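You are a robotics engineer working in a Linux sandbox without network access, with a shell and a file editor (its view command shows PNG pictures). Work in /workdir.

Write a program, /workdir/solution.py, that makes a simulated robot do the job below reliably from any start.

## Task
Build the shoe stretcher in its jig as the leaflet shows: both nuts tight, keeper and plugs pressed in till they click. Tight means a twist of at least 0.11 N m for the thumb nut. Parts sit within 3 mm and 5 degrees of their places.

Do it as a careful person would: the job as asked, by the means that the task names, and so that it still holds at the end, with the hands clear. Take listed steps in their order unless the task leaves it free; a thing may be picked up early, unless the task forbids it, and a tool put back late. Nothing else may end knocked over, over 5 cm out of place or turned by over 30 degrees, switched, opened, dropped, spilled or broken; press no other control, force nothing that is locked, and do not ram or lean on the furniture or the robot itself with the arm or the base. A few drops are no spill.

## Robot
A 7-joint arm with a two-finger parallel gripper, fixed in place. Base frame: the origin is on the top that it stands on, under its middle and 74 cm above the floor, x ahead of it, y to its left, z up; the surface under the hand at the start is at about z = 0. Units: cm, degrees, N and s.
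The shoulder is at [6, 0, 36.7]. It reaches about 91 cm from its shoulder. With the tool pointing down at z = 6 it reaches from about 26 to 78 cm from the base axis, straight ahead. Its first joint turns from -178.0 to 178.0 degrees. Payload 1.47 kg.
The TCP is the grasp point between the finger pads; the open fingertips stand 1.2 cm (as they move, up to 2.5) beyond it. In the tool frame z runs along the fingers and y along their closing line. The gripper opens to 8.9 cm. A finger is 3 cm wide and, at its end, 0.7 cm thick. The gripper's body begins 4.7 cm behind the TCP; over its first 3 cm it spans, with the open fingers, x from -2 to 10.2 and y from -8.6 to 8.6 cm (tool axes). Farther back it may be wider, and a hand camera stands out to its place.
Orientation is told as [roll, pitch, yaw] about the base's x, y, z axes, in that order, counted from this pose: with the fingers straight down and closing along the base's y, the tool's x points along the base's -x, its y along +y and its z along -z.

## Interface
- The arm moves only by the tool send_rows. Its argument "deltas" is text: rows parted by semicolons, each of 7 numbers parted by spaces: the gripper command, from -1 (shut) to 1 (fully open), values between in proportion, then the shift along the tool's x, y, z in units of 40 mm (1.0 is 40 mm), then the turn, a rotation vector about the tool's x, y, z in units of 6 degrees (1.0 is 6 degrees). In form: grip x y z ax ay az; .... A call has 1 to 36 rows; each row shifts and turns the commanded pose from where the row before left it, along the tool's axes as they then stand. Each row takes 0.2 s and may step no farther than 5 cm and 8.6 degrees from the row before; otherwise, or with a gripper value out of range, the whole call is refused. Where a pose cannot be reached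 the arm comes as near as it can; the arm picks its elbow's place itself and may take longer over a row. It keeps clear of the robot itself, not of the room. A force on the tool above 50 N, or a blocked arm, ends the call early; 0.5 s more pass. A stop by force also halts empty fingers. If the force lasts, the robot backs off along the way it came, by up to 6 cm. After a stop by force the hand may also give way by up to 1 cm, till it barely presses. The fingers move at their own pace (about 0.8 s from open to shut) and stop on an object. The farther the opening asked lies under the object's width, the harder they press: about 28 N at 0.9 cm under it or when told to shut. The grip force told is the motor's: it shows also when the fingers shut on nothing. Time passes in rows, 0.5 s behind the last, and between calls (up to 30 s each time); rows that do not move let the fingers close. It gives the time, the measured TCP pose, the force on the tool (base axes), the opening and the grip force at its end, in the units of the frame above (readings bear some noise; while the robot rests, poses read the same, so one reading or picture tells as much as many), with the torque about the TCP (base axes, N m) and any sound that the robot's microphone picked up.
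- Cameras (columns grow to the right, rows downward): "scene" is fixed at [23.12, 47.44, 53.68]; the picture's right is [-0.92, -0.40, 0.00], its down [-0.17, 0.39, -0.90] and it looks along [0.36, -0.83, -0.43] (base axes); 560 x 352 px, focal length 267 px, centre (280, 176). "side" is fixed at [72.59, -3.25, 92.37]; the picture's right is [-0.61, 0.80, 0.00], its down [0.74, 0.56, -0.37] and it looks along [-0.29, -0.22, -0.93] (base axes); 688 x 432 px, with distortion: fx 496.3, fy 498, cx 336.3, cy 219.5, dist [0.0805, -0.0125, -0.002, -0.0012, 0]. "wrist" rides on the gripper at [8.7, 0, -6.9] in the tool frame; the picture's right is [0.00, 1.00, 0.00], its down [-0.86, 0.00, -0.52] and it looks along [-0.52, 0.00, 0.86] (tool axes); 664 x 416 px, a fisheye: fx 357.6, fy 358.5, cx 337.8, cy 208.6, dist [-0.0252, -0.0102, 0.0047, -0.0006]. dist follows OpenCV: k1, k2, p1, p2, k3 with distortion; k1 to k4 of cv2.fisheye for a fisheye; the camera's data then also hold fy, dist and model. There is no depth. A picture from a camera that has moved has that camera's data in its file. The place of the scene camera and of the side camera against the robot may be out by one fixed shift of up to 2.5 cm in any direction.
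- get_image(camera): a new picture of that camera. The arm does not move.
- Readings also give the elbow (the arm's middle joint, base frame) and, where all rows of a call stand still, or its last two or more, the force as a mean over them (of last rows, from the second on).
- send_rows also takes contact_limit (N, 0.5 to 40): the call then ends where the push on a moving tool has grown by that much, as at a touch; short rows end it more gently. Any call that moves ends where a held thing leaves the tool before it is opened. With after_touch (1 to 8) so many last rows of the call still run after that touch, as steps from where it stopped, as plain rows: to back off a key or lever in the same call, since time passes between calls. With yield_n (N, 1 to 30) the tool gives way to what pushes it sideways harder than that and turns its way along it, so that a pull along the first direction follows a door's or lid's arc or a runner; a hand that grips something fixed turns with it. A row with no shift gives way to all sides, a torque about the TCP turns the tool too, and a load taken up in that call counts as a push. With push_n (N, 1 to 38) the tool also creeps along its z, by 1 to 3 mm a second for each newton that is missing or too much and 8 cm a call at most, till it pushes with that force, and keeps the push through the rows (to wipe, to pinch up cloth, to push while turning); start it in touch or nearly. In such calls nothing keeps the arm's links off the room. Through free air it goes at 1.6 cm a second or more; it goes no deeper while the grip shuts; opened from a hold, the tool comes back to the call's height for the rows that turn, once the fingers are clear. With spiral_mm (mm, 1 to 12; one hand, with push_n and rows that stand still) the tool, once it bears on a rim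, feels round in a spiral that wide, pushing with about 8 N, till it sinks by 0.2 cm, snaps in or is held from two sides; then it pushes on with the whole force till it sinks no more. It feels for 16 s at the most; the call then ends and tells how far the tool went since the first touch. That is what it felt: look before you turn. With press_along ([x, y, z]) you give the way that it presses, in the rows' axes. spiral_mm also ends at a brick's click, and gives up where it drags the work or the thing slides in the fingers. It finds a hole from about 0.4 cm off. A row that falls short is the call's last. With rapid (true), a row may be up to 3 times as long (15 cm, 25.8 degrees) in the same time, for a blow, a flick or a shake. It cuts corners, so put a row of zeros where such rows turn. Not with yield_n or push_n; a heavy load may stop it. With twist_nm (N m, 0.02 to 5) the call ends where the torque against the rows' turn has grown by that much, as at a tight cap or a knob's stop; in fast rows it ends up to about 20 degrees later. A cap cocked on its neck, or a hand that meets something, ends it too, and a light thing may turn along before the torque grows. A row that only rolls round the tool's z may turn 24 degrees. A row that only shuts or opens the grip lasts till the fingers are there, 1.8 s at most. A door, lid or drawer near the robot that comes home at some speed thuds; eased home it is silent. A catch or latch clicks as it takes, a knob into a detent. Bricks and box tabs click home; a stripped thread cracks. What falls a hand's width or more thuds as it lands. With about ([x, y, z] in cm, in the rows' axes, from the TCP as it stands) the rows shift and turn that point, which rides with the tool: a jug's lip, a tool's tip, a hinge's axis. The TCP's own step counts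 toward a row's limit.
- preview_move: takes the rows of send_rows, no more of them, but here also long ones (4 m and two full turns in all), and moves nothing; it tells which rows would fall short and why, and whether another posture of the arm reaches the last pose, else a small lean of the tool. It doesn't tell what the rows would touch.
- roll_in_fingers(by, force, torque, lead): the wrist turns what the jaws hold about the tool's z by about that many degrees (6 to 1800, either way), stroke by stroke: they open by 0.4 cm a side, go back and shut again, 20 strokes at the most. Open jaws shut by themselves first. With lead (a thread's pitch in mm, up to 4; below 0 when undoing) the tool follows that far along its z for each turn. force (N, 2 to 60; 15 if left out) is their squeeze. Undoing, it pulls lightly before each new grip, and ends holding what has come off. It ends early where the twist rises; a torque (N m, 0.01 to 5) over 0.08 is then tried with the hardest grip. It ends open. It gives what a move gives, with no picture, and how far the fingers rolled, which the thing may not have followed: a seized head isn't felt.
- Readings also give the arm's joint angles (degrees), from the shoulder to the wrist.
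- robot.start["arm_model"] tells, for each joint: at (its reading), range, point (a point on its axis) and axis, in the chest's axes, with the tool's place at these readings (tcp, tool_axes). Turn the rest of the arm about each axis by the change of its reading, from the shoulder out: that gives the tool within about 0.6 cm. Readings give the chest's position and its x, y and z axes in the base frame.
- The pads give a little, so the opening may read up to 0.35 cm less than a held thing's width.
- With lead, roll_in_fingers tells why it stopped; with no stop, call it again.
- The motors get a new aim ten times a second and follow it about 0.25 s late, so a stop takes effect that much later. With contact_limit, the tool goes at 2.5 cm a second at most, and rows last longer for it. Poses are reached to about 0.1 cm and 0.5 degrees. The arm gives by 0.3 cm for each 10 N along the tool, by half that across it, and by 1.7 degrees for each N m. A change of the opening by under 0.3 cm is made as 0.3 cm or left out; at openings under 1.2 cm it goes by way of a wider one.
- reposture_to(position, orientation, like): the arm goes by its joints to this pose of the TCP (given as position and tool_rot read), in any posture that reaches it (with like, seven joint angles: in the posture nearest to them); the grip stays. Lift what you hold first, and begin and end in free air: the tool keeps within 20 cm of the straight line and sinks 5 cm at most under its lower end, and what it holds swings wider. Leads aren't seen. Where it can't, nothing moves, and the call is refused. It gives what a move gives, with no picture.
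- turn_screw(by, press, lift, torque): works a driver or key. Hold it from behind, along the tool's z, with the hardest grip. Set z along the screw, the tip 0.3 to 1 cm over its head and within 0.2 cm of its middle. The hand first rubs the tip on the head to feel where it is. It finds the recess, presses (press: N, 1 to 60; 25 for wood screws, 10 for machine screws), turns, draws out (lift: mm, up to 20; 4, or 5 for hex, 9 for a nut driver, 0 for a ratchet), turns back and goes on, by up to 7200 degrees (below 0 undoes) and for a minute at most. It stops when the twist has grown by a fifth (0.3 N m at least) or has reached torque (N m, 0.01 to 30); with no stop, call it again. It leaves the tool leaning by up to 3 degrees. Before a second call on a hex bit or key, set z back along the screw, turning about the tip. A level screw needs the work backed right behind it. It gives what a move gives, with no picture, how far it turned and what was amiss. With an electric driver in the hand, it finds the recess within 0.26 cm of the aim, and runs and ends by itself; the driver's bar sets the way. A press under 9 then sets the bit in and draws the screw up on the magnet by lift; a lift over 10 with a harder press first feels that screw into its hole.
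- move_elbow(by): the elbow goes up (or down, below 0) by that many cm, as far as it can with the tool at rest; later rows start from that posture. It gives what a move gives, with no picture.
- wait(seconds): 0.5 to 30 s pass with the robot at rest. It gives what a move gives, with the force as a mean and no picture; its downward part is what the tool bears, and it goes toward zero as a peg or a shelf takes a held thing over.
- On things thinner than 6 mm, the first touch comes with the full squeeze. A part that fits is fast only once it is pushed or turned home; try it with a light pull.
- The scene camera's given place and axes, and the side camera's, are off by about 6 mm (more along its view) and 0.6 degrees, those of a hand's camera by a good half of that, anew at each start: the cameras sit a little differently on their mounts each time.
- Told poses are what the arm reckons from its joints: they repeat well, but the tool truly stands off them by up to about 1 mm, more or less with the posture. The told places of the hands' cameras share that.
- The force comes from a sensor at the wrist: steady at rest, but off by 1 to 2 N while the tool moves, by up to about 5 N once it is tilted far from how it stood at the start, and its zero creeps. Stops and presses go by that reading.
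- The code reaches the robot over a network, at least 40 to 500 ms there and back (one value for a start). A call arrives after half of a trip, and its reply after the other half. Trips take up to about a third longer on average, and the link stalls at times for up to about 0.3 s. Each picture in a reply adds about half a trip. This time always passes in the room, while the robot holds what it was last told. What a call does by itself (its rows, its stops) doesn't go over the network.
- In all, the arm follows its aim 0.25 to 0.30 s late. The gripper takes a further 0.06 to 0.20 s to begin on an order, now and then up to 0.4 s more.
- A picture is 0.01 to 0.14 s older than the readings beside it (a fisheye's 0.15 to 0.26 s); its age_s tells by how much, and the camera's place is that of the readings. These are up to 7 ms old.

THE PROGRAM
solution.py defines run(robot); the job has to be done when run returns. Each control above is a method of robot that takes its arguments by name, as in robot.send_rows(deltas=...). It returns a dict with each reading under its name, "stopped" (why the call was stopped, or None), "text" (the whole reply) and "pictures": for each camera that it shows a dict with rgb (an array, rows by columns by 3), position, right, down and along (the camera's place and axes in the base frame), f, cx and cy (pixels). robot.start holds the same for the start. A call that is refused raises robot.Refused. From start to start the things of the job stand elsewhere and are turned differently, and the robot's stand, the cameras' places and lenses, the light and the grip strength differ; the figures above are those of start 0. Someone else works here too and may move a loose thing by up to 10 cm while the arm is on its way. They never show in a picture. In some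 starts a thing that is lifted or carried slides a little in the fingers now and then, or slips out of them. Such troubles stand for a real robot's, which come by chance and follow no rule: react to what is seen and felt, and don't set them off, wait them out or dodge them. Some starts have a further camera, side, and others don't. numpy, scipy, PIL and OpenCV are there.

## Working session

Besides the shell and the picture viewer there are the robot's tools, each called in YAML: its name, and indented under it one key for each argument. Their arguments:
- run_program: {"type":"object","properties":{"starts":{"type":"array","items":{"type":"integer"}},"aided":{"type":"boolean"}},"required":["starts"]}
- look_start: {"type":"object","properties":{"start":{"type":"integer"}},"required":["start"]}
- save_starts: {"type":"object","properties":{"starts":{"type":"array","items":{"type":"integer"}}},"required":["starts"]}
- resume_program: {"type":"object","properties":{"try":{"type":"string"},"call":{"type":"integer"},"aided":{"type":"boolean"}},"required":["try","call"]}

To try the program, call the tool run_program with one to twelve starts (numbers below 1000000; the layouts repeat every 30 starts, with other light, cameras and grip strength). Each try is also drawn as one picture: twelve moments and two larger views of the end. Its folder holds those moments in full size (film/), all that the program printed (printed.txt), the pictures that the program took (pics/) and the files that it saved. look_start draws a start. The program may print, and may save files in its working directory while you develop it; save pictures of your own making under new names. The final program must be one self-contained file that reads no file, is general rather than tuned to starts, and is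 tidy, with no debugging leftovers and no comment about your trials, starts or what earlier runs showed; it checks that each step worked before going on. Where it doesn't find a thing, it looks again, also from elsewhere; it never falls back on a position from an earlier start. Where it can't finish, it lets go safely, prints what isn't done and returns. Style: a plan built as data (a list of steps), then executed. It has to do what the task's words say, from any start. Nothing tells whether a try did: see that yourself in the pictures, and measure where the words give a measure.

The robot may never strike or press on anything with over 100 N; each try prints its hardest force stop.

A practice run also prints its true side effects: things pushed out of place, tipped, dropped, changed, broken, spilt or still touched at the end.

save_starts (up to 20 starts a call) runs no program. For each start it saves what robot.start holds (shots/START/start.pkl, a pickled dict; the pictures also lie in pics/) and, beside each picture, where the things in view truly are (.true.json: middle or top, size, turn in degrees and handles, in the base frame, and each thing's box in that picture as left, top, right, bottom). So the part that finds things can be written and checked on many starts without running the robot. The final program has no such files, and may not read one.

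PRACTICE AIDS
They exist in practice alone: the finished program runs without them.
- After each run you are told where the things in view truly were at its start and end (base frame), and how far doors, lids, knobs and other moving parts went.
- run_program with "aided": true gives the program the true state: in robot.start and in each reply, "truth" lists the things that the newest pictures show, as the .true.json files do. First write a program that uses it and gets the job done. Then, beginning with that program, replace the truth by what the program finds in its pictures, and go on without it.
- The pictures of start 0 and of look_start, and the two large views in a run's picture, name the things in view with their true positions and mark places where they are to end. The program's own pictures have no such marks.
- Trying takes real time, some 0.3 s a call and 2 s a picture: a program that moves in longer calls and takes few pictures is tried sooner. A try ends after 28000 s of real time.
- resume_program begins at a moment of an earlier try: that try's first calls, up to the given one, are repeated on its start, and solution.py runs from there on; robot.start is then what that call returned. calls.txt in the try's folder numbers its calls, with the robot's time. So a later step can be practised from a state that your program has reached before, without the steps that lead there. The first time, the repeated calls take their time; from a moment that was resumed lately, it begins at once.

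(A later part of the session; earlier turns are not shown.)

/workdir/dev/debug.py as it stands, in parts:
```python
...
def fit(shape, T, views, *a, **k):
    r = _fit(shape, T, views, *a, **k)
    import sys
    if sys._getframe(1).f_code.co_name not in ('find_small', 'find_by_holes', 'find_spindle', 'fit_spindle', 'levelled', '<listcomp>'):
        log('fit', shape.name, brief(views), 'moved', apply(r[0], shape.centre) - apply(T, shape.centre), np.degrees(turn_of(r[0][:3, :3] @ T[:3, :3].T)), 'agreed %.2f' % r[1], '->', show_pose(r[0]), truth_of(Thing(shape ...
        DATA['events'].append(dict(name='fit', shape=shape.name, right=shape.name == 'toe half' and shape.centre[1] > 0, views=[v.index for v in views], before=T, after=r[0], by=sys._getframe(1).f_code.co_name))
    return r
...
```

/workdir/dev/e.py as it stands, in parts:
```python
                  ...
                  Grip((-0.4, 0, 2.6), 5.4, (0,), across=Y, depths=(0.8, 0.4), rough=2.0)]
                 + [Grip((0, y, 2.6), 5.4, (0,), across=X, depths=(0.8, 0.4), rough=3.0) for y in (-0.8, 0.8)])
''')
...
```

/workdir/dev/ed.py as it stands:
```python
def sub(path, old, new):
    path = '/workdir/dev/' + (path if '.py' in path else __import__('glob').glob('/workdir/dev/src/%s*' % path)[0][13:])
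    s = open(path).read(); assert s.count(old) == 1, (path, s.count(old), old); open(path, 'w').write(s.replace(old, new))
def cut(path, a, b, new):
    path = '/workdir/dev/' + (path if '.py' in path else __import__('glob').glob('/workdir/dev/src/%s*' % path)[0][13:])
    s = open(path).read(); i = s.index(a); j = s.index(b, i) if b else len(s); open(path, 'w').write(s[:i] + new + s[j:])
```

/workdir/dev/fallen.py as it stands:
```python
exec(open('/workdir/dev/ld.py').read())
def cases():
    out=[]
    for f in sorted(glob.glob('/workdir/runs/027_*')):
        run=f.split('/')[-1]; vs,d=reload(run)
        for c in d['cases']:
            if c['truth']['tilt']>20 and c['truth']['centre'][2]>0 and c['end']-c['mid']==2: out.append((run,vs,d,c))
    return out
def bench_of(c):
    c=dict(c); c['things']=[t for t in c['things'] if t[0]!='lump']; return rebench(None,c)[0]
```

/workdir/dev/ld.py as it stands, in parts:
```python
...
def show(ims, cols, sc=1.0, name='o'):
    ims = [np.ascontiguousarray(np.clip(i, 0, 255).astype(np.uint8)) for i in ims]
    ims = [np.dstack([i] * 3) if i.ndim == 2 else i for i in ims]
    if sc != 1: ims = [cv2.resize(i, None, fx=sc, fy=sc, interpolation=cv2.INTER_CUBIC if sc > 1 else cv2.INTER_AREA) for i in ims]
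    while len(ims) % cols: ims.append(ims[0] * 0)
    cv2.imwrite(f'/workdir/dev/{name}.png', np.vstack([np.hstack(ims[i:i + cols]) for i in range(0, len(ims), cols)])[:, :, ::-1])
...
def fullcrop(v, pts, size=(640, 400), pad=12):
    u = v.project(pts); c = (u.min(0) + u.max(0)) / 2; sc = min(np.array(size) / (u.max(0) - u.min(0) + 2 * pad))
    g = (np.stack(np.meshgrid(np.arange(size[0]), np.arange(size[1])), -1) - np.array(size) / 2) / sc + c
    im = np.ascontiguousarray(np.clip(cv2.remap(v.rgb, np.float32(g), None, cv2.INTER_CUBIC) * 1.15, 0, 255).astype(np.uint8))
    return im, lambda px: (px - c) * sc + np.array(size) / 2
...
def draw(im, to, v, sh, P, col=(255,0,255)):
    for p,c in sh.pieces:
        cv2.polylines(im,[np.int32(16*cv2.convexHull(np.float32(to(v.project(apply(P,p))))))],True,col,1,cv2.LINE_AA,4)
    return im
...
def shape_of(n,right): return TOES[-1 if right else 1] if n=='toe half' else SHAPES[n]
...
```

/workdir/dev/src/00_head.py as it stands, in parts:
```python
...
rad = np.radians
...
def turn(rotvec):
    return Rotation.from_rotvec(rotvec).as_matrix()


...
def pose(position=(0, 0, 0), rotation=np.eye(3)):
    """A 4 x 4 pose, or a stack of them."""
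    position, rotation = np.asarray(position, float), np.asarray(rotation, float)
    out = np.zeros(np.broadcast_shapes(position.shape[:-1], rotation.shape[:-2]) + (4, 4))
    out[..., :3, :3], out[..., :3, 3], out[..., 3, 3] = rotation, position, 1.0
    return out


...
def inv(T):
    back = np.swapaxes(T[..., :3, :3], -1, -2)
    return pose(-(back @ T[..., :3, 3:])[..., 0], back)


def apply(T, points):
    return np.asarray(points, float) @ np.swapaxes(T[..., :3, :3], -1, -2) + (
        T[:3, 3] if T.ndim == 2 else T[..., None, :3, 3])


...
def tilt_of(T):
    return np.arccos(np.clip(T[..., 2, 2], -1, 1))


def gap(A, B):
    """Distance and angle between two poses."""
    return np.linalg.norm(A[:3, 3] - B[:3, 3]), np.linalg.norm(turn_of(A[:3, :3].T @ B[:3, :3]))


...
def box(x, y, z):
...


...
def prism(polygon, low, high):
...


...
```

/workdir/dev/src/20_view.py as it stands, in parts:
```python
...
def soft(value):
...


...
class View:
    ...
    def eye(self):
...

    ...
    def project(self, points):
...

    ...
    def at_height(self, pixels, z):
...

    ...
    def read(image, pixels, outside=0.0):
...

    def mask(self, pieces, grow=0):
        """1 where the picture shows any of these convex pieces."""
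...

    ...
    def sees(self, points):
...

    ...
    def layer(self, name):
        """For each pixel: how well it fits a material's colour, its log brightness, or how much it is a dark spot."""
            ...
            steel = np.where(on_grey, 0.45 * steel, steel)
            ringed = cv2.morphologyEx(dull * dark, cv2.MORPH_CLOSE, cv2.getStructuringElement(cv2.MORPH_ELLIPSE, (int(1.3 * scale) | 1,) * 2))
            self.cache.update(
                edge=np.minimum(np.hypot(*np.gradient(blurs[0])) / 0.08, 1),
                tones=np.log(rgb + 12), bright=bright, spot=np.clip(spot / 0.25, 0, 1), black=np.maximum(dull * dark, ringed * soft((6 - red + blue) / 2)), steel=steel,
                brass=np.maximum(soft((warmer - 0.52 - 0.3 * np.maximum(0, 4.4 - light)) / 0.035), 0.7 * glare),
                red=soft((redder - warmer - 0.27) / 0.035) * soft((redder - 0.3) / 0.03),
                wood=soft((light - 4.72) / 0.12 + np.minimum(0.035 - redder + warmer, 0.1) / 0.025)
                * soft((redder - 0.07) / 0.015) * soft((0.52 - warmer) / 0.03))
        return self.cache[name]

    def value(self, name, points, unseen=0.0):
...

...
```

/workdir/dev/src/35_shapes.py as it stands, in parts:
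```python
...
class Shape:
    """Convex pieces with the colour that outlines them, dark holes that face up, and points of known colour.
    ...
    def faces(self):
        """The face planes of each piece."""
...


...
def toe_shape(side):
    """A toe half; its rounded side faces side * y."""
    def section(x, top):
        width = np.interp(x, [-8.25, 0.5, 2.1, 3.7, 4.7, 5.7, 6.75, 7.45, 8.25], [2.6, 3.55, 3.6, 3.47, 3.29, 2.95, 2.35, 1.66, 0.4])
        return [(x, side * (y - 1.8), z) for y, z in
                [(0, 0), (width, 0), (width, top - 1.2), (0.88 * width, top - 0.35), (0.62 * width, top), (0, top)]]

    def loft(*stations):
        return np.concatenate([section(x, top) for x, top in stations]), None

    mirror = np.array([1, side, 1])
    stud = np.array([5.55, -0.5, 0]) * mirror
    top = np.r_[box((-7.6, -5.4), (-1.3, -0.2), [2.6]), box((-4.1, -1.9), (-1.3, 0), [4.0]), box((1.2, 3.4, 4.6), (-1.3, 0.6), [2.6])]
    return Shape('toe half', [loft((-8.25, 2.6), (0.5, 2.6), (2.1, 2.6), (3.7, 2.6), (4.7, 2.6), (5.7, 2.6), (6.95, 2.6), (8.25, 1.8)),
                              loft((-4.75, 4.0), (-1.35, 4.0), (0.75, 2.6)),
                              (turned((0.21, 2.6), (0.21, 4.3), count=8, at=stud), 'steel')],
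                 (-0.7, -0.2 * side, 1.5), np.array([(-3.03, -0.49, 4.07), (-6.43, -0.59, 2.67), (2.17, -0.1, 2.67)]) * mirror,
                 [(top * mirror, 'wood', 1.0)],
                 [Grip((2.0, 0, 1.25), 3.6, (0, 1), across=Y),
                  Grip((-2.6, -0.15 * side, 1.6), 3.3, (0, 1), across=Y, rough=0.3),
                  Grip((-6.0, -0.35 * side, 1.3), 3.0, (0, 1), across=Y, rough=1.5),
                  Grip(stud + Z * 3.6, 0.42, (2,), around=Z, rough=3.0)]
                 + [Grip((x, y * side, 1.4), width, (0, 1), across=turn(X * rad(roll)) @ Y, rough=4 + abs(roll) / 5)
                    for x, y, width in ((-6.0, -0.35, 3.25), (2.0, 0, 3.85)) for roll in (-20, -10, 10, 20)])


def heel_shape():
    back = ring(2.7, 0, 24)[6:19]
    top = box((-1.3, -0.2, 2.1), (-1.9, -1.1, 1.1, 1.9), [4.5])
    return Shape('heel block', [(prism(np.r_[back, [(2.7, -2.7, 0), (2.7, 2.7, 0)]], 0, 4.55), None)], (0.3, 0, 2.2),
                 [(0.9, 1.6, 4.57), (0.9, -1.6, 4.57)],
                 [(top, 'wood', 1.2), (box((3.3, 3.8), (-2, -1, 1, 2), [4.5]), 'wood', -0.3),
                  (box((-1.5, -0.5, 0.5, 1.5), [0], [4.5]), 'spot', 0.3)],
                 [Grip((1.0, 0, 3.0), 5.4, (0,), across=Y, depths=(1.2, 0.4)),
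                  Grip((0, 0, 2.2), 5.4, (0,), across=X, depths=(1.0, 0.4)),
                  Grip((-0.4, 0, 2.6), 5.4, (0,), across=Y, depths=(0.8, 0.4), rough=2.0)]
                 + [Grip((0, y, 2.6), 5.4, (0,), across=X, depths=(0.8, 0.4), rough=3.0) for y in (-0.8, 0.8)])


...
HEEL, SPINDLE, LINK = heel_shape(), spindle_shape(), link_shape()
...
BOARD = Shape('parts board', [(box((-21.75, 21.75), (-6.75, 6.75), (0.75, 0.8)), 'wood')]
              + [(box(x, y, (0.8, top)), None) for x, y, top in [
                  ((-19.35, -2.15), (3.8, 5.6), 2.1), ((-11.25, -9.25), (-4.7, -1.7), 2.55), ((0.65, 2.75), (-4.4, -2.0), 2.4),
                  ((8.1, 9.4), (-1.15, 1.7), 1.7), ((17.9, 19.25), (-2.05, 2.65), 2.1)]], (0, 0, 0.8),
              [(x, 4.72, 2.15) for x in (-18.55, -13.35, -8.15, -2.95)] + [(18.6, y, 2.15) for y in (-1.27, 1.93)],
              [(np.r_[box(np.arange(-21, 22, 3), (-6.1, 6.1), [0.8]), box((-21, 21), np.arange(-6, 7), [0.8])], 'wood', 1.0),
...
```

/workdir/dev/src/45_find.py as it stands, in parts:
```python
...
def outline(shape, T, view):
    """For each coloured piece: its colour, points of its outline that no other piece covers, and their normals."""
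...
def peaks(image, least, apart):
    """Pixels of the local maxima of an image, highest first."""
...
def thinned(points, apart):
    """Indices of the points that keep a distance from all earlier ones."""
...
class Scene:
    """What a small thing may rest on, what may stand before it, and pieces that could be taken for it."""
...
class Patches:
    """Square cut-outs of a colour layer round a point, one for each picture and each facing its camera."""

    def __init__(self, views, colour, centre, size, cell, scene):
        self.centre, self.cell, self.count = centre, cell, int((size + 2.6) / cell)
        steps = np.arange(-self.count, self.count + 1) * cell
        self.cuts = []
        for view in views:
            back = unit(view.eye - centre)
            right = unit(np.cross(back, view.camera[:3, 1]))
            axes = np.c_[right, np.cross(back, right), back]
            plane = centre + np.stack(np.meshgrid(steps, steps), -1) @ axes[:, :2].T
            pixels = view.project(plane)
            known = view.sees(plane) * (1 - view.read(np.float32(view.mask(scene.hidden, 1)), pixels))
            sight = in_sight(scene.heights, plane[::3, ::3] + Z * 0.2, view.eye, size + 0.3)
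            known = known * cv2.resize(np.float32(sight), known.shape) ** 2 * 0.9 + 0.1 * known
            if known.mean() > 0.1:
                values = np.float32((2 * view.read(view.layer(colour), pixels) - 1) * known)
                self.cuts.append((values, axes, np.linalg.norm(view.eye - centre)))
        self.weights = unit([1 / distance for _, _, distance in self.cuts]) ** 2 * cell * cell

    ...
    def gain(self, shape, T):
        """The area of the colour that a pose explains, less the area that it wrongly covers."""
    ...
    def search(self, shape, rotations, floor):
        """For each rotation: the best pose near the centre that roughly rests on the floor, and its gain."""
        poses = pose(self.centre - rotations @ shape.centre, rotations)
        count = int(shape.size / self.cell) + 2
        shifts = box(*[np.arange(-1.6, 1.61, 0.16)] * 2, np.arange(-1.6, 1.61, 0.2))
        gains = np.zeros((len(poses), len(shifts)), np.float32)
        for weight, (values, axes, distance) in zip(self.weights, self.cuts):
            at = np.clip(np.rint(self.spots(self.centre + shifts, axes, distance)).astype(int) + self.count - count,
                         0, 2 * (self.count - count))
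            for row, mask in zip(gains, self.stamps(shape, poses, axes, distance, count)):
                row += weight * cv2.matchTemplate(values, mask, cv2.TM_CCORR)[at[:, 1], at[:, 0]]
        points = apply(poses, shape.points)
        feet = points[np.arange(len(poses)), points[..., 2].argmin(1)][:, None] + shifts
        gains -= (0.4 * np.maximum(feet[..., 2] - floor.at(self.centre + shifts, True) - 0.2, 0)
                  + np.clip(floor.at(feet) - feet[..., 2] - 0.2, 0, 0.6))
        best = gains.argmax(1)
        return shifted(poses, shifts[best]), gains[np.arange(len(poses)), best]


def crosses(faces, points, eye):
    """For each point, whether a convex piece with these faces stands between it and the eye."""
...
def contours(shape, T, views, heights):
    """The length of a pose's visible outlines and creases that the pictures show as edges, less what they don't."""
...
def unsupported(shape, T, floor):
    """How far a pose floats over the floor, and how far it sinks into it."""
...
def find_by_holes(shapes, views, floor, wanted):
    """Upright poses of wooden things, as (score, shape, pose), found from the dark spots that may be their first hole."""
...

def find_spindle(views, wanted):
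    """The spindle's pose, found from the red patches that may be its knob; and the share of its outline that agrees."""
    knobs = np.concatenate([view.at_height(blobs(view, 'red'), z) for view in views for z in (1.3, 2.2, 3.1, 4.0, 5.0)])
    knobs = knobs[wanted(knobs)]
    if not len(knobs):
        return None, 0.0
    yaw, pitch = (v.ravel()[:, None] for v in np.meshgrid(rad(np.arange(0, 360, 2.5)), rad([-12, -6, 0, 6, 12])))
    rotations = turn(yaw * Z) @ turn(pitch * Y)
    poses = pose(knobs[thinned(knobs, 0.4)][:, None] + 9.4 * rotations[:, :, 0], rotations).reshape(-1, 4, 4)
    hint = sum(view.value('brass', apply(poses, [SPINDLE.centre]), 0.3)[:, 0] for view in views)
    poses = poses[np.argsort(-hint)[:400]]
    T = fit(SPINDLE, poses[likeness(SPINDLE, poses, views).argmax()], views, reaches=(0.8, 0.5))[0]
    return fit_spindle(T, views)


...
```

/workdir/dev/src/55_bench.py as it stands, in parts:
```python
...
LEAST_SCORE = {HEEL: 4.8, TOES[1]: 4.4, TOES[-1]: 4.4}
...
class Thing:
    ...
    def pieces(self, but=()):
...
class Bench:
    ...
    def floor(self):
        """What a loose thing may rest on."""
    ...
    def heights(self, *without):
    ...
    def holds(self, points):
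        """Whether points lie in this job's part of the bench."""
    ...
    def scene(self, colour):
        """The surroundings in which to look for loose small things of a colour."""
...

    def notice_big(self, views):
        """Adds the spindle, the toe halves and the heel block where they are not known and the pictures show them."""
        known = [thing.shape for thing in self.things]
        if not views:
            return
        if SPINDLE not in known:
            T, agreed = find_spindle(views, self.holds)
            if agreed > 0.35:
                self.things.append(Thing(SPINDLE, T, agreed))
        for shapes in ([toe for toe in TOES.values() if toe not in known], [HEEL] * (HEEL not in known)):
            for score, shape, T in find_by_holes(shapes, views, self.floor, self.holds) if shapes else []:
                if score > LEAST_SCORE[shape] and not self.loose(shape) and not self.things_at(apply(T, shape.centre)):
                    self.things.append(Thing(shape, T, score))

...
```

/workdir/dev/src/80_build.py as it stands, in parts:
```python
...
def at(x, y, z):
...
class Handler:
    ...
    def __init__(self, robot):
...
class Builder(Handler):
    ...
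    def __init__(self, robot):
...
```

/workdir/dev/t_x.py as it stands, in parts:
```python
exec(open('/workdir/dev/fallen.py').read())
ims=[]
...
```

View /workdir/dev/o.png

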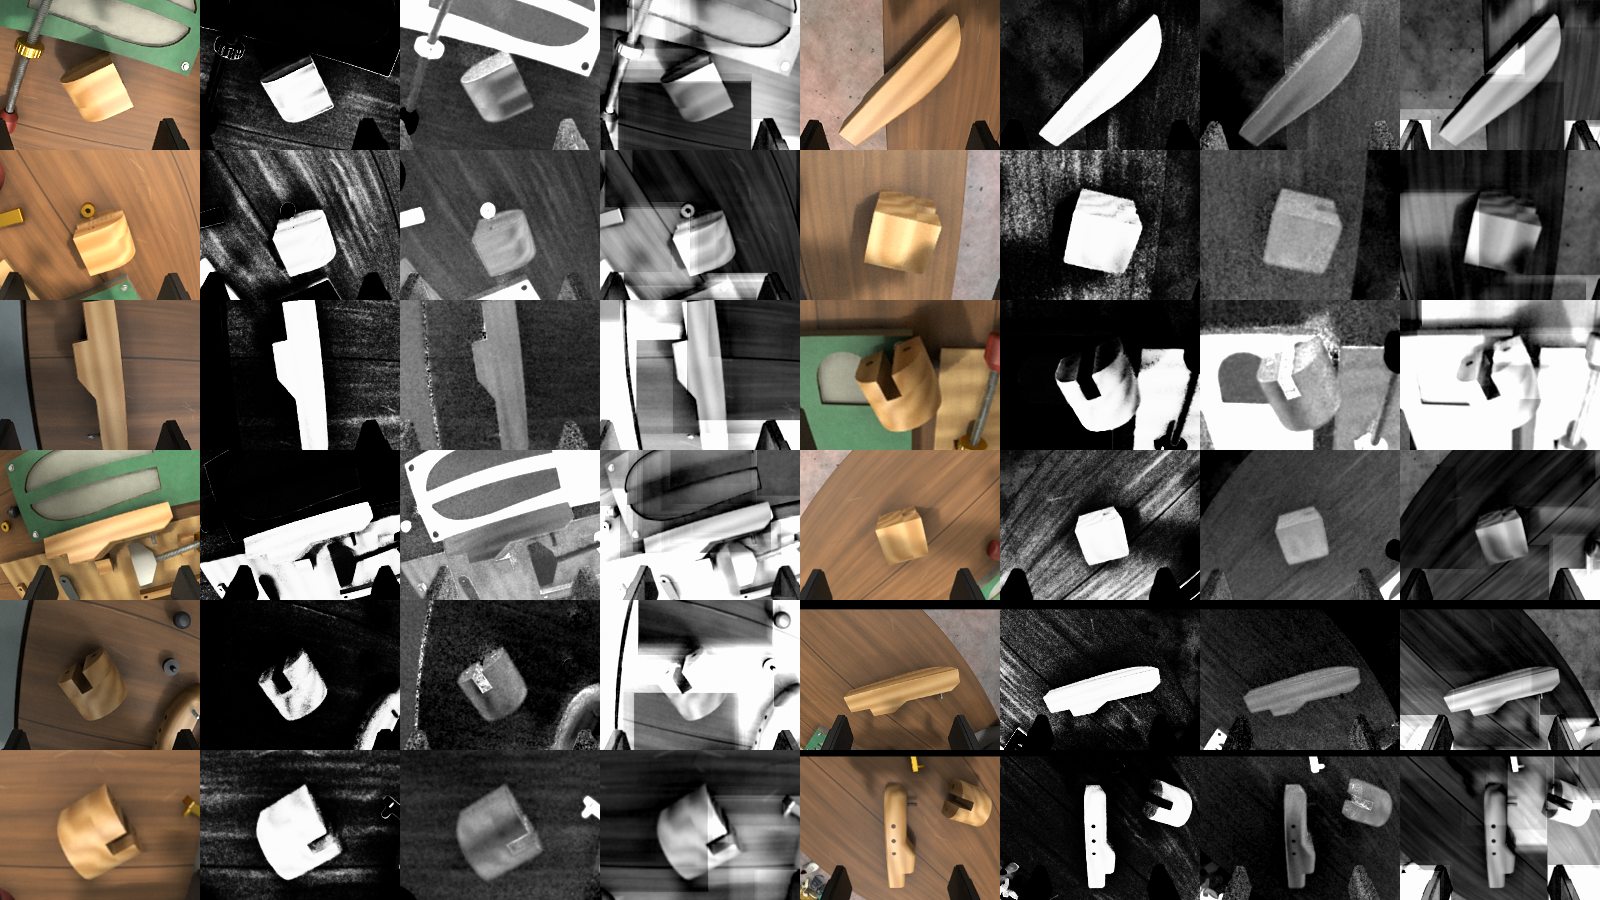

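```bash
cd /workdir/dev; export OMP_NUM_THREADS=1; cp -r src src_ctx8; python - <<'E'
from ed import *
sub('20','''                * soft((redder - 0.07) / 0.015) * soft((0.52 - warmer) / 0.03))
''','''                * soft((redder - 0.07) / 0.015) * soft((0.52 - warmer) / 0.03))
            self.cache['timber'] = np.maximum(self.cache['wood'] ** 2, soft((warmer - redder - 0.05) / 0.02) * soft((redder - 0.07) / 0.015))
''')
sub('45','''    def __init__(self, views, colour, centre, size, cell, scene):
        self.centre, self.cell, self.count = centre, cell, int((size + 2.6) / cell)
''','''    def __init__(self, views, colour, centre, size, cell, scene, reach=1.6):
        self.centre, self.cell, self.reach, self.count = centre, cell, reach, int((size + reach + 1) / cell)
''')
sub('45','''        shifts = box(*[np.arange(-1.6, 1.61, 0.16)] * 2, np.arange(-1.6, 1.61, 0.2))''','''        shifts = box(*[np.linspace(-self.reach, self.reach, 21)] * 2, np.linspace(-1.6, 1.6, 17))''')
sub('45','''        gains -= (0.4 * np.maximum(feet[..., 2] - floor.at(self.centre + shifts, True) - 0.2, 0)
                  + np.clip(floor.at(feet) - feet[..., 2] - 0.2, 0, 0.6))
''','''        gains -= (self.reach / 1.6) ** 2 * (0.4 * np.maximum(feet[..., 2] - floor.at(self.centre + shifts, True) - 0.2, 0)
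                                            + np.clip(floor.at(feet) - feet[..., 2] - 0.2, 0, 0.6))
''')
sub('45','''def find_spindle(views, wanted):''','''def find_fallen(shape, point, views, scene):
    """The pose, in any of its rests, of a wooden thing near a point, found from its outline; and how well that fits, up to 1."""
    whole = replace(shape, pieces=[(piece, colour or 'timber') for piece, colour in shape.pieces])
    coarse, sharp = (Patches(views, 'timber', point, shape.size, cell, scene, 4.0) for cell in (0.3, 0.15))
    if not coarse.cuts:
        return None, 0.0
    yaws, found = turn(rad(np.arange(0, 360, 6 if shape.size > 5 else 12))[:, None] * Z), []
    for rest in shape.rests:
        poses, gains = coarse.search(whole, yaws @ turn(rad(rest)), scene.floor)
        order = np.argsort(-gains)
        found += [(gains[k], poses[k]) for k in order[thinned(yaws[order, 0], 0.8)[:4]]]
    fits = []
    for _, T in sorted(found, key=lambda entry: -entry[0])[:8]:
        T, agreed = fit(whole, T, views, np.r_[1, 1, 0.5, 0.15, 0.15, 0.3], (0.9, 0.6, 0.35, 0.2))
        fits.append((sharp.gain(whole, T), contours(whole, T, views, scene.heights), agreed, unsupported(shape, T, scene.floor), T))
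    return fits


def find_spindle(views, wanted):''')
sub('35','''                    for x, y, width in ((-6.0, -0.35, 3.25), (2.0, 0, 3.85)) for roll in (-20, -10, 10, 20)])''','''                    for x, y, width in ((-6.0, -0.35, 3.25), (2.0, 0, 3.85)) for roll in (-20, -10, 10, 20)],
                 creases=[np.array([(x, -1.8 * side, z) for x, z in profile])],
                 rests=[X * side * roll for roll in (0, 90, -90, 180)])''')
sub('35','''    mirror = np.array([1, side, 1])
''','''    profile = [(-8.25, 0), (-8.25, 2.6), (-4.75, 2.6), (-4.75, 4.0), (-1.35, 4.0), (0.75, 2.6), (6.95, 2.6), (8.25, 1.8), (8.25, 0)]
    mirror = np.array([1, side, 1])
''')
sub('35','''    return Shape('heel block', [(prism(np.r_[back, [(2.7, -2.7, 0), (2.7, 2.7, 0)]], 0, 4.55), None)], (0.3, 0, 2.2),''','''    sole = np.r_[back, [(2.7, -2.7, 0), (2.7, 2.7, 0)]]
    cheek = np.r_[back[:6], [(-2.64, 0.56, 0), (2.7, 0.56, 0), (2.7, 2.7, 0)]] + Z * 4.55
    front = np.array([(2.7, side * y, z) for side in (1, -1) for y, z in [(2.7, 0), (2.7, 4.55), (0.56, 4.55), (0.56, 2.8)][::side]])
    slot = box([-2.64], (-0.56, 0.56), (2.8, 4.55))[[0, 1, 3, 2]]
    return Shape('heel block', [(prism(sole, 0, 4.55), None)], (0.3, 0, 2.2),''')
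sub('35','''depths=(0.8, 0.4), rough=3.0) for y in (-0.8, 0.8)])''','''depths=(0.8, 0.4), rough=3.0) for y in (-0.8, 0.8)],
                 creases=[sole, cheek, cheek * (1, -1, 1), front, slot], rests=[0 * Y, 90 * Y, 180 * Y, 90 * X, -90 * X])''')
E
cat > t_f.py <<'E'
exec(open('/workdir/dev/fallen.py').read())
ims=[]; rng=np.random.default_rng(0); sel=[int(a) for a in sys.argv[1:]]
for n,(run,vs,d,c) in enumerate(cases()):
    if sel and n not in sel: continue
    b=bench_of(c); sh=shape_of(c['name'],c['right']); p=np.array(c['truth']['centre']); views=vs[c['mid']:c['end']]
    sc=Scene(b.floor,b.heights(),[apply(b.board,pc) for pc,_ in BOARD.pieces]+[pc for t in b.things if t.shape in LEAST_SCORE for pc in t.pieces()])
    t=time.time(); F=find_fallen(sh,p+np.r_[rng.normal(0,1.2,2),0],views,sc)
    F.sort(key=lambda f:-(f[0]+0.3*f[1]+10*f[2]-5*f[3].sum()))
    print(n,c['name'][:4],c['truth']['tilt'],'%.1fs'%(time.time()-t),' | '.join('g%.0f c%.0f a%.2f u%.1f t%.0f up%s d%.1f'%(f[0],f[1],f[2],f[3].sum(),np.degrees(tilt_of(f[4])),f[4][2,:3].round().astype(int),np.linalg.norm(apply(f[4],(sh.points.min(0)+sh.points.max(0))/2)-p)) for f in [F[0]]+[f for f in F if gap(f[4],F[0][4])[1]>0.4][:1]))
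    T=F[0][4]; h=4.5 if sh is HEEL else 8
    for v in views:
        im,to=fullcrop(v,p+box((-h,h),(-h,h),(0,)),(200,150),0); draw(im,to,v,sh,T,(255,0,255))
        for cr in sh.creases[1:]: cv2.polylines(im,[np.int32(16*to(v.project(apply(T,cr))))],True,(0,0,255),1,cv2.LINE_AA,4)
        cv2.putText(im,'%d'%n,(2,12),0,.45,(0,255,0)); ims.append(im)
show(ims,8)
E
timeout 550 python t_f.py
```

```text
0 heel 90 0.6s g28 c14 a0.74 u0.2 t87 up[0 1 0] d0.1 | g28 c9 a0.72 u0.2 t91 up[ 0 -1  0] d0.2
1 toe  179 0.8s g52 c1 a0.45 u0.0 t171 up[ 0  0 -1] d0.2 | g47 c-10 a0.29 u0.3 t82 up[ 0 -1  0] d0.8
2 toe  53 0.8s g43 c5 a0.61 u0.3 t54 up[0 1 1] d0.4 | g42 c6 a0.55 u1.6 t162 up[ 0  0 -1] d1.7
3 heel 90 0.5s g27 c16 a0.79 u0.0 t89 up[ 0 -1  0] d0.0 | g27 c17 a0.71 u0.0 t91 up[0 1 0] d0.0
4 toe  90 0.8s g51 c12 a0.56 u0.0 t92 up[ 0 -1  0] d0.1 | g40 c-3 a0.42 u0.3 t86 up[ 0 -1  0] d1.6
5 toe  96 0.8s g44 c6 a0.68 u0.2 t100 up[ 0 -1  0] d0.3 | g43 c0 a0.59 u1.4 t163 up[ 0  0 -1] d1.7
6 heel 90 0.5s g18 c21 a0.86 u0.0 t90 up[0 1 0] d0.1 | g18 c1 a0.61 u0.1 t90 up[-1  0  0] d0.8
7 toe  90 0.8s g20 c11 a0.67 u0.0 t90 up[0 1 0] d0.2 | g21 c7 a0.50 u1.4 t174 up[ 0  0 -1] d0.6
8 toe  90 0.8s g50 c12 a0.70 u0.0 t97 up[0 1 0] d0.2 | g44 c-2 a0.41 u1.7 t175 up[ 0  0 -1] d1.0
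9 toe  90 0.8s g54 c6 a0.59 u0.2 t86 up[0 1 0] d0.3 | g49 c8 a0.56 u1.8 t171 up[ 0  0 -1] d1.4
10 heel 90 0.5s g25 c17 a0.78 u0.0 t89 up[-1  0  0] d0.2 | g25 c11 a0.73 u0.0 t91 up[-1  0  0] d0.2
11 toe  90 0.8s g52 c13 a0.69 u0.2 t88 up[0 1 0] d0.3 | g48 c2 a0.54 u1.0 t155 up[ 0  0 -1] d0.4
12 toe  56 0.8s g37 c3 a0.45 u1.0 t77 up[0 1 0] d1.0 | g37 c0 a0.55 u1.4 t168 up[ 0  0 -1] d1.3
13 heel 90 0.5s g30 c16 a0.94 u0.0 t91 up[0 1 0] d0.1 | g30 c16 a0.75 u0.0 t89 up[ 0 -1  0] d0.1
14 toe  83 0.8s g20 c11 a0.53 u0.0 t85 up[0 1 0] d0.2 | g17 c-7 a0.26 u0.0 t89 up[0 1 0] d1.8
15 heel 90 0.5s g16 c13 a0.68 u0.2 t90 up[-1  0  0] d0.1 | g16 c11 a0.67 u0.2 t90 up[-1  0  0] d0.1
16 toe  90 0.9s g61 c8 a0.77 u0.0 t89 up[0 1 0] d0.1 | g54 c-1 a0.30 u0.1 t18 up[0 0 1] d1.0
17 heel 90 0.6s g22 c12 a0.69 u0.1 t91 up[-1  0  0] d0.1 | g21 c12 a0.56 u0.0 t89 up[-1  0  0] d0.1
18 toe  90 0.8s g40 c11 a0.70 u0.2 t85 up[0 1 0] d0.2 | g36 c4 a0.55 u1.3 t169 up[ 0  0 -1] d0.5
19 heel 90 0.5s g27 c21 a0.91 u0.1 t91 up[-1  0  0] d0.2 | g27 c14 a0.91 u0.1 t89 up[-1  0  0] d0.2
20 toe  80 0.8s g59 c7 a0.65 u0.0 t79 up[ 0 -1  0] d0.1 | g54 c9 a0.61 u1.4 t176 up[ 0  0 -1] d1.5
21 toe  90 0.8s g49 c8 a0.73 u0.0 t96 up[ 0 -1  0] d0.2 | g42 c-3 a0.37 u0.9 t7 up[0 0 1] d0.3
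```

View /workdir/dev/o.png

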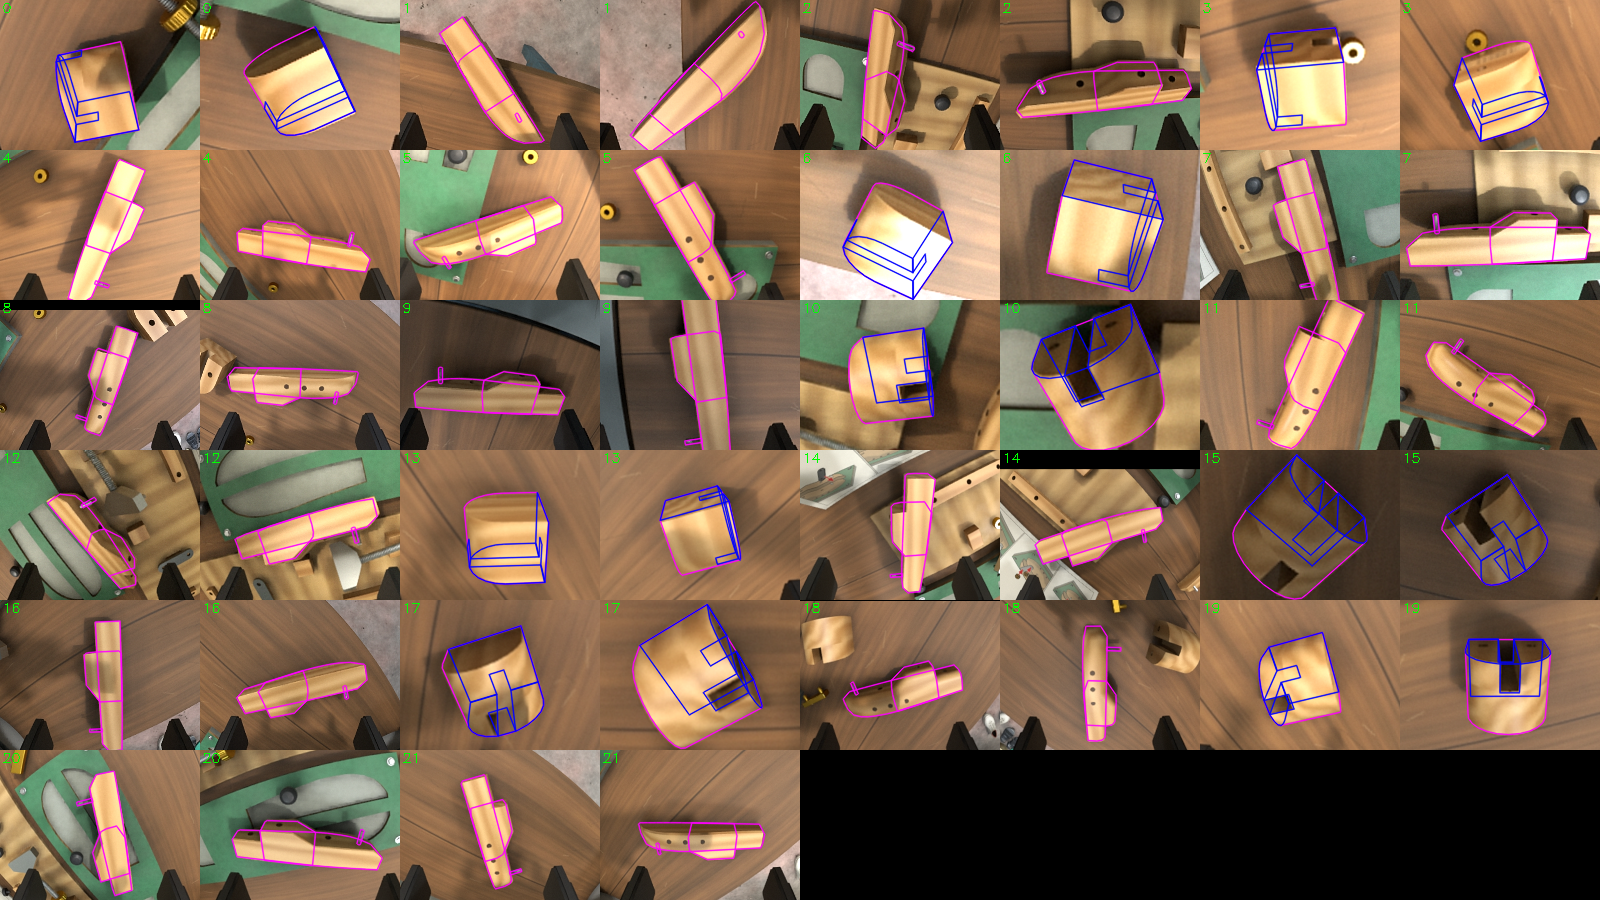

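```bash
cd /workdir/dev; export OMP_NUM_THREADS=1; python - <<'E'
from ed import *
cut('45','def find_fallen(','def find_spindle(','''SLOT = np.r_[box((-1.8, -0.9, 0, 0.9, 1.8), [0], [4.55]), box((-2.7, 2.7), [0], (3.2, 3.7, 4.2))]


def slot_shown(T, views):
    """How much darker than its cheeks the pictures show the heel block's slot."""
    total = 0.0
    for view in views:
        points = SLOT[~crosses(HEEL.faces[0], SLOT, apply(inv(T), view.eye))]
        left, middle, right = view.value('bright', apply(T, points + np.array([-Y, 0 * Y, Y])[:, None]), np.nan)
        total += np.nansum(np.clip(np.minimum(left, right) - middle, 0, 0.5))
    return total


def find_by_outline(shape, point, views, scene):
    """The pose of a wooden thing that lies near a point in any of its rests, and a score of up to about 2."""
    whole = replace(shape, pieces=[(piece, colour or 'timber') for piece, colour in shape.pieces])
    coarse, sharp = (Patches(views, 'timber', point, shape.size, cell, scene, 4.0) for cell in (0.3, 0.15))
    yaws, tries, fits = turn(rad(np.arange(0, 360, 6 if shape.size > 5 else 12))[:, None] * Z), [], [(0.0, None)]
    for rest in shape.rests if coarse.cuts else []:
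        poses, gains = coarse.search(whole, yaws @ turn(rad(rest)), scene.floor)
        order = np.argsort(-gains)
        tries += [(gains[k], poses[k]) for k in order[thinned(yaws[order, 0], 0.8)[:4]] if gains[k] > 8]
    for _, T in sorted(tries, key=lambda entry: -entry[0])[:8]:
        T, agreed = fit(whole, T, views, np.r_[1, 1, 0.5, 0.15, 0.15, 0.3], (0.9, 0.6, 0.35, 0.2))
        fits.append((agreed + (sharp.gain(whole, T) + 0.3 * contours(whole, T, views, scene.heights)) / (6.5 * shape.size)
                     - 0.3 * unsupported(shape, T, scene.floor).sum(), T))
    score, T = max(fits, key=lambda entry: entry[0])
    if score and shape is HEEL:
        T = max(T, T @ pose(Z * 4.55, turn(X * np.pi)), key=lambda T: slot_shown(T, views))
    return T, score


def timber_spots(views, hidden):
    """Points in the middle of large patches of light wood."""
    points = []
    for view in views:
        scale = view.focal[0] / (1.15 * view.eye[2])
        shown = cv2.GaussianBlur(view.layer('timber') * view.clear * (1 - view.mask(hidden, 3)), (0, 0), 1.2 * scale)
        points += [point for point in view.at_height(peaks(shown, 0.5, int(5 * scale) | 1), 2.2) if view.sees(point)]
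    points = np.reshape(points, (-1, 3))
    return points[thinned(points, 3.0)]


''')
sub('55','''    def notice_big(self, views):''','''    def woodwork(self, but=None):
        """The surroundings in which to look for a wooden thing by its outline."""
        others = [thing for thing in self.things if thing is not but and (thing.shape in LEAST_SCORE or thing.shape is SPINDLE)]
        hidden = [piece for thing in others + [Thing(BOARD, self.board)] for piece in thing.pieces()]
        return Scene(self.floor, self.heights(*(thing for thing in self.things if thing not in others)), hidden)

    def notice_big(self, views):''')
E
cat > t_f.py <<'E'
exec(open('/workdir/dev/fallen.py').read())
ims=[]; rng=np.random.default_rng(0); sel=[int(a) for a in sys.argv[1:]]
for n,(run,vs,d,c) in enumerate(cases()):
    if sel and n not in sel: continue
    b=bench_of(c); sh=shape_of(c['name'],c['right']); p=np.array(c['truth']['centre']); sc=b.woodwork(); out=[]
    for views in (vs[c['first']:c['mid']],vs[c['end']:c['end']+1],vs[c['mid']:c['end']]):
        t=time.time(); P=timber_spots(views,sc.hidden); P=P[b.holds(P)]; R=[]
        for q in P:
            T,s=find_by_outline(sh,q,[v for v in views if v.sees(q)],sc)
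            if s>0.5: R.append((s,np.linalg.norm(apply(T,(sh.points.min(0)+sh.points.max(0))/2)-p),T))
        R.sort(key=lambda r:-r[0]); good=[r for r in R if r[1]<2.5][:1]; bad=[r for r in R if r[1]>=2.5][:1]
        H=find_by_holes([sh],views,b.floor,lambda x:np.linalg.norm(x-p,axis=1)<9)
        out.append('%d pts '%len(P)+' '.join('%.2f d%.1f t%.0f%s'%(s,e,np.degrees(tilt_of(T)),' sl%.1f/%.1f'%(slot_shown(T,views),slot_shown(T@pose(Z*4.55,turn(X*np.pi)),views)) if sh is HEEL else '') for s,e,T in good)+''.join(' BAD%.2f d%.0f'%r[:2] for r in bad)+(' HOLES%.1f'%H[0][0] if H and H[0][0]>4 else ''))
    print(n,c['name'][:4],c['truth']['tilt'],' | '.join(out))
    if sh is HEEL and good:
      T=good[0][2]
      for v in views:
        im,to=fullcrop(v,p+box((-4.5,4.5),(-4.5,4.5),(0,)),(200,150),0)
        for cr in sh.creases[1:3]: cv2.polylines(im,[np.int32(16*to(v.project(apply(T,cr))))],True,(0,0,255),1,cv2.LINE_AA,4)
        cv2.putText(im,'%d'%n,(2,12),0,.45,(0,255,0)); ims.append(im)
show(ims,8)
E
timeout 570 python t_f.py
```

```text
0 heel 90 3 pts 2.18 d0.1 t89 sl0.1/0.0 | 3 pts 2.27 d0.3 t90 sl0.0/0.0 BAD0.80 d33 | 2 pts 1.97 d0.2 t89 sl0.2/0.1 BAD0.60 d25
1 toe  179 3 pts 1.35 d0.4 t172 BAD0.64 d45 | 2 pts 1.86 d0.3 t177 BAD0.83 d69 | 1 pts 1.34 d0.2 t171
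2 toe  53 2 pts 1.05 d0.5 t69 BAD0.50 d32 | 4 pts 0.64 d1.4 t83 BAD0.62 d27 | 1 pts 0.82 d1.6 t161
3 heel 90 7 pts 1.62 d0.1 t91 sl0.1/0.0 BAD0.97 d20 | 1 pts 2.33 d0.3 t89 sl0.0/0.0 | 4 pts 2.03 d0.0 t91 sl0.5/0.0
4 toe  90 7 pts 0.99 d0.4 t83 BAD0.80 d26 | 4 pts 1.76 d0.5 t84 | 5 pts 1.58 d0.1 t92 BAD0.68 d26
5 toe  96 11 pts 1.72 d0.2 t99 BAD1.16 d32 | 1 pts 1.52 d1.2 t91 | 4 pts 1.51 d0.2 t100 BAD0.58 d19
6 heel 90 8 pts 1.85 d0.1 t89 sl0.1/0.0 | 1 pts 2.00 d0.6 t90 sl0.0/0.0 | 3 pts 1.73 d0.1 t90 sl0.0/0.0 BAD0.57 d18
7 toe  90 3 pts 1.21 d0.2 t91 | 1 pts 0.68 d0.9 t174 | 3 pts 1.10 d0.2 t90 BAD0.70 d26
8 toe  90 2 pts 1.66 d0.2 t88 | 1 pts 1.85 d0.1 t100 | 4 pts 1.56 d0.2 t97
9 toe  90 2 pts 1.68 d0.1 t91 | 1 pts 1.91 d0.1 t92 | 2 pts 1.43 d0.3 t86
10 heel 90 1 pts 1.95 d0.2 t89 sl3.5/0.0 HOLES4.4 | 1 pts 1.77 d0.3 t88 sl3.3/0.0 HOLES4.6 | 1 pts 2.06 d0.2 t89 sl6.0/0.0
11 toe  90 3 pts 1.77 d0.3 t89 | 4 pts 1.84 d0.3 t89 BAD0.82 d40 | 2 pts 1.53 d0.3 t88
12 toe  56 6 pts  BAD1.21 d25 | 5 pts  BAD1.80 d25 | 5 pts 0.83 d0.9 t14 BAD1.38 d24
13 heel 90 6 pts 2.30 d0.2 t90 sl0.2/0.1 | 1 pts 1.92 d0.7 t90 sl0.0/0.0 | 2 pts 2.26 d0.1 t91 sl0.3/0.1
14 toe  83 5 pts 0.64 d0.8 t85 BAD0.91 d54 | 3 pts  BAD0.98 d26 | 2 pts 
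15 heel 90 1 pts 1.94 d0.1 t90 sl5.5/0.1 | 1 pts 1.49 d0.3 t91 sl1.5/0.3 | 2 pts 1.32 d0.1 t90 sl5.5/0.7
16 toe  90 1 pts 1.78 d0.1 t88 | 1 pts 1.92 d0.2 t87 | 2 pts 1.89 d0.1 t89
17 heel 90 2 pts 2.00 d0.1 t90 sl2.5/0.0 | 1 pts 1.66 d0.1 t90 sl1.5/0.0 | 1 pts 1.63 d0.1 t91 sl3.1/0.1
18 toe  90 2 pts 1.38 d0.4 t99 | 3 pts 1.52 d0.4 t83 | 3 pts 1.39 d0.2 t85
19 heel 90 3 pts 2.16 d0.1 t90 sl2.6/0.4 BAD0.74 d54 | 3 pts 1.95 d0.2 t91 sl0.0/0.0 BAD0.88 d52 | 2 pts 2.13 d0.2 t91 sl5.3/0.2
20 toe  80 5 pts 1.87 d0.0 t82 BAD0.84 d29 | 4 pts 1.76 d0.1 t80 BAD0.99 d37 | 5 pts 1.84 d0.1 t79 BAD0.88 d31
21 toe  90 5 pts 1.68 d0.3 t93 BAD1.37 d22 | 5 pts 1.76 d0.3 t89 BAD1.67 d22 | 2 pts 1.54 d0.2 t96 BAD0.92 d30
```

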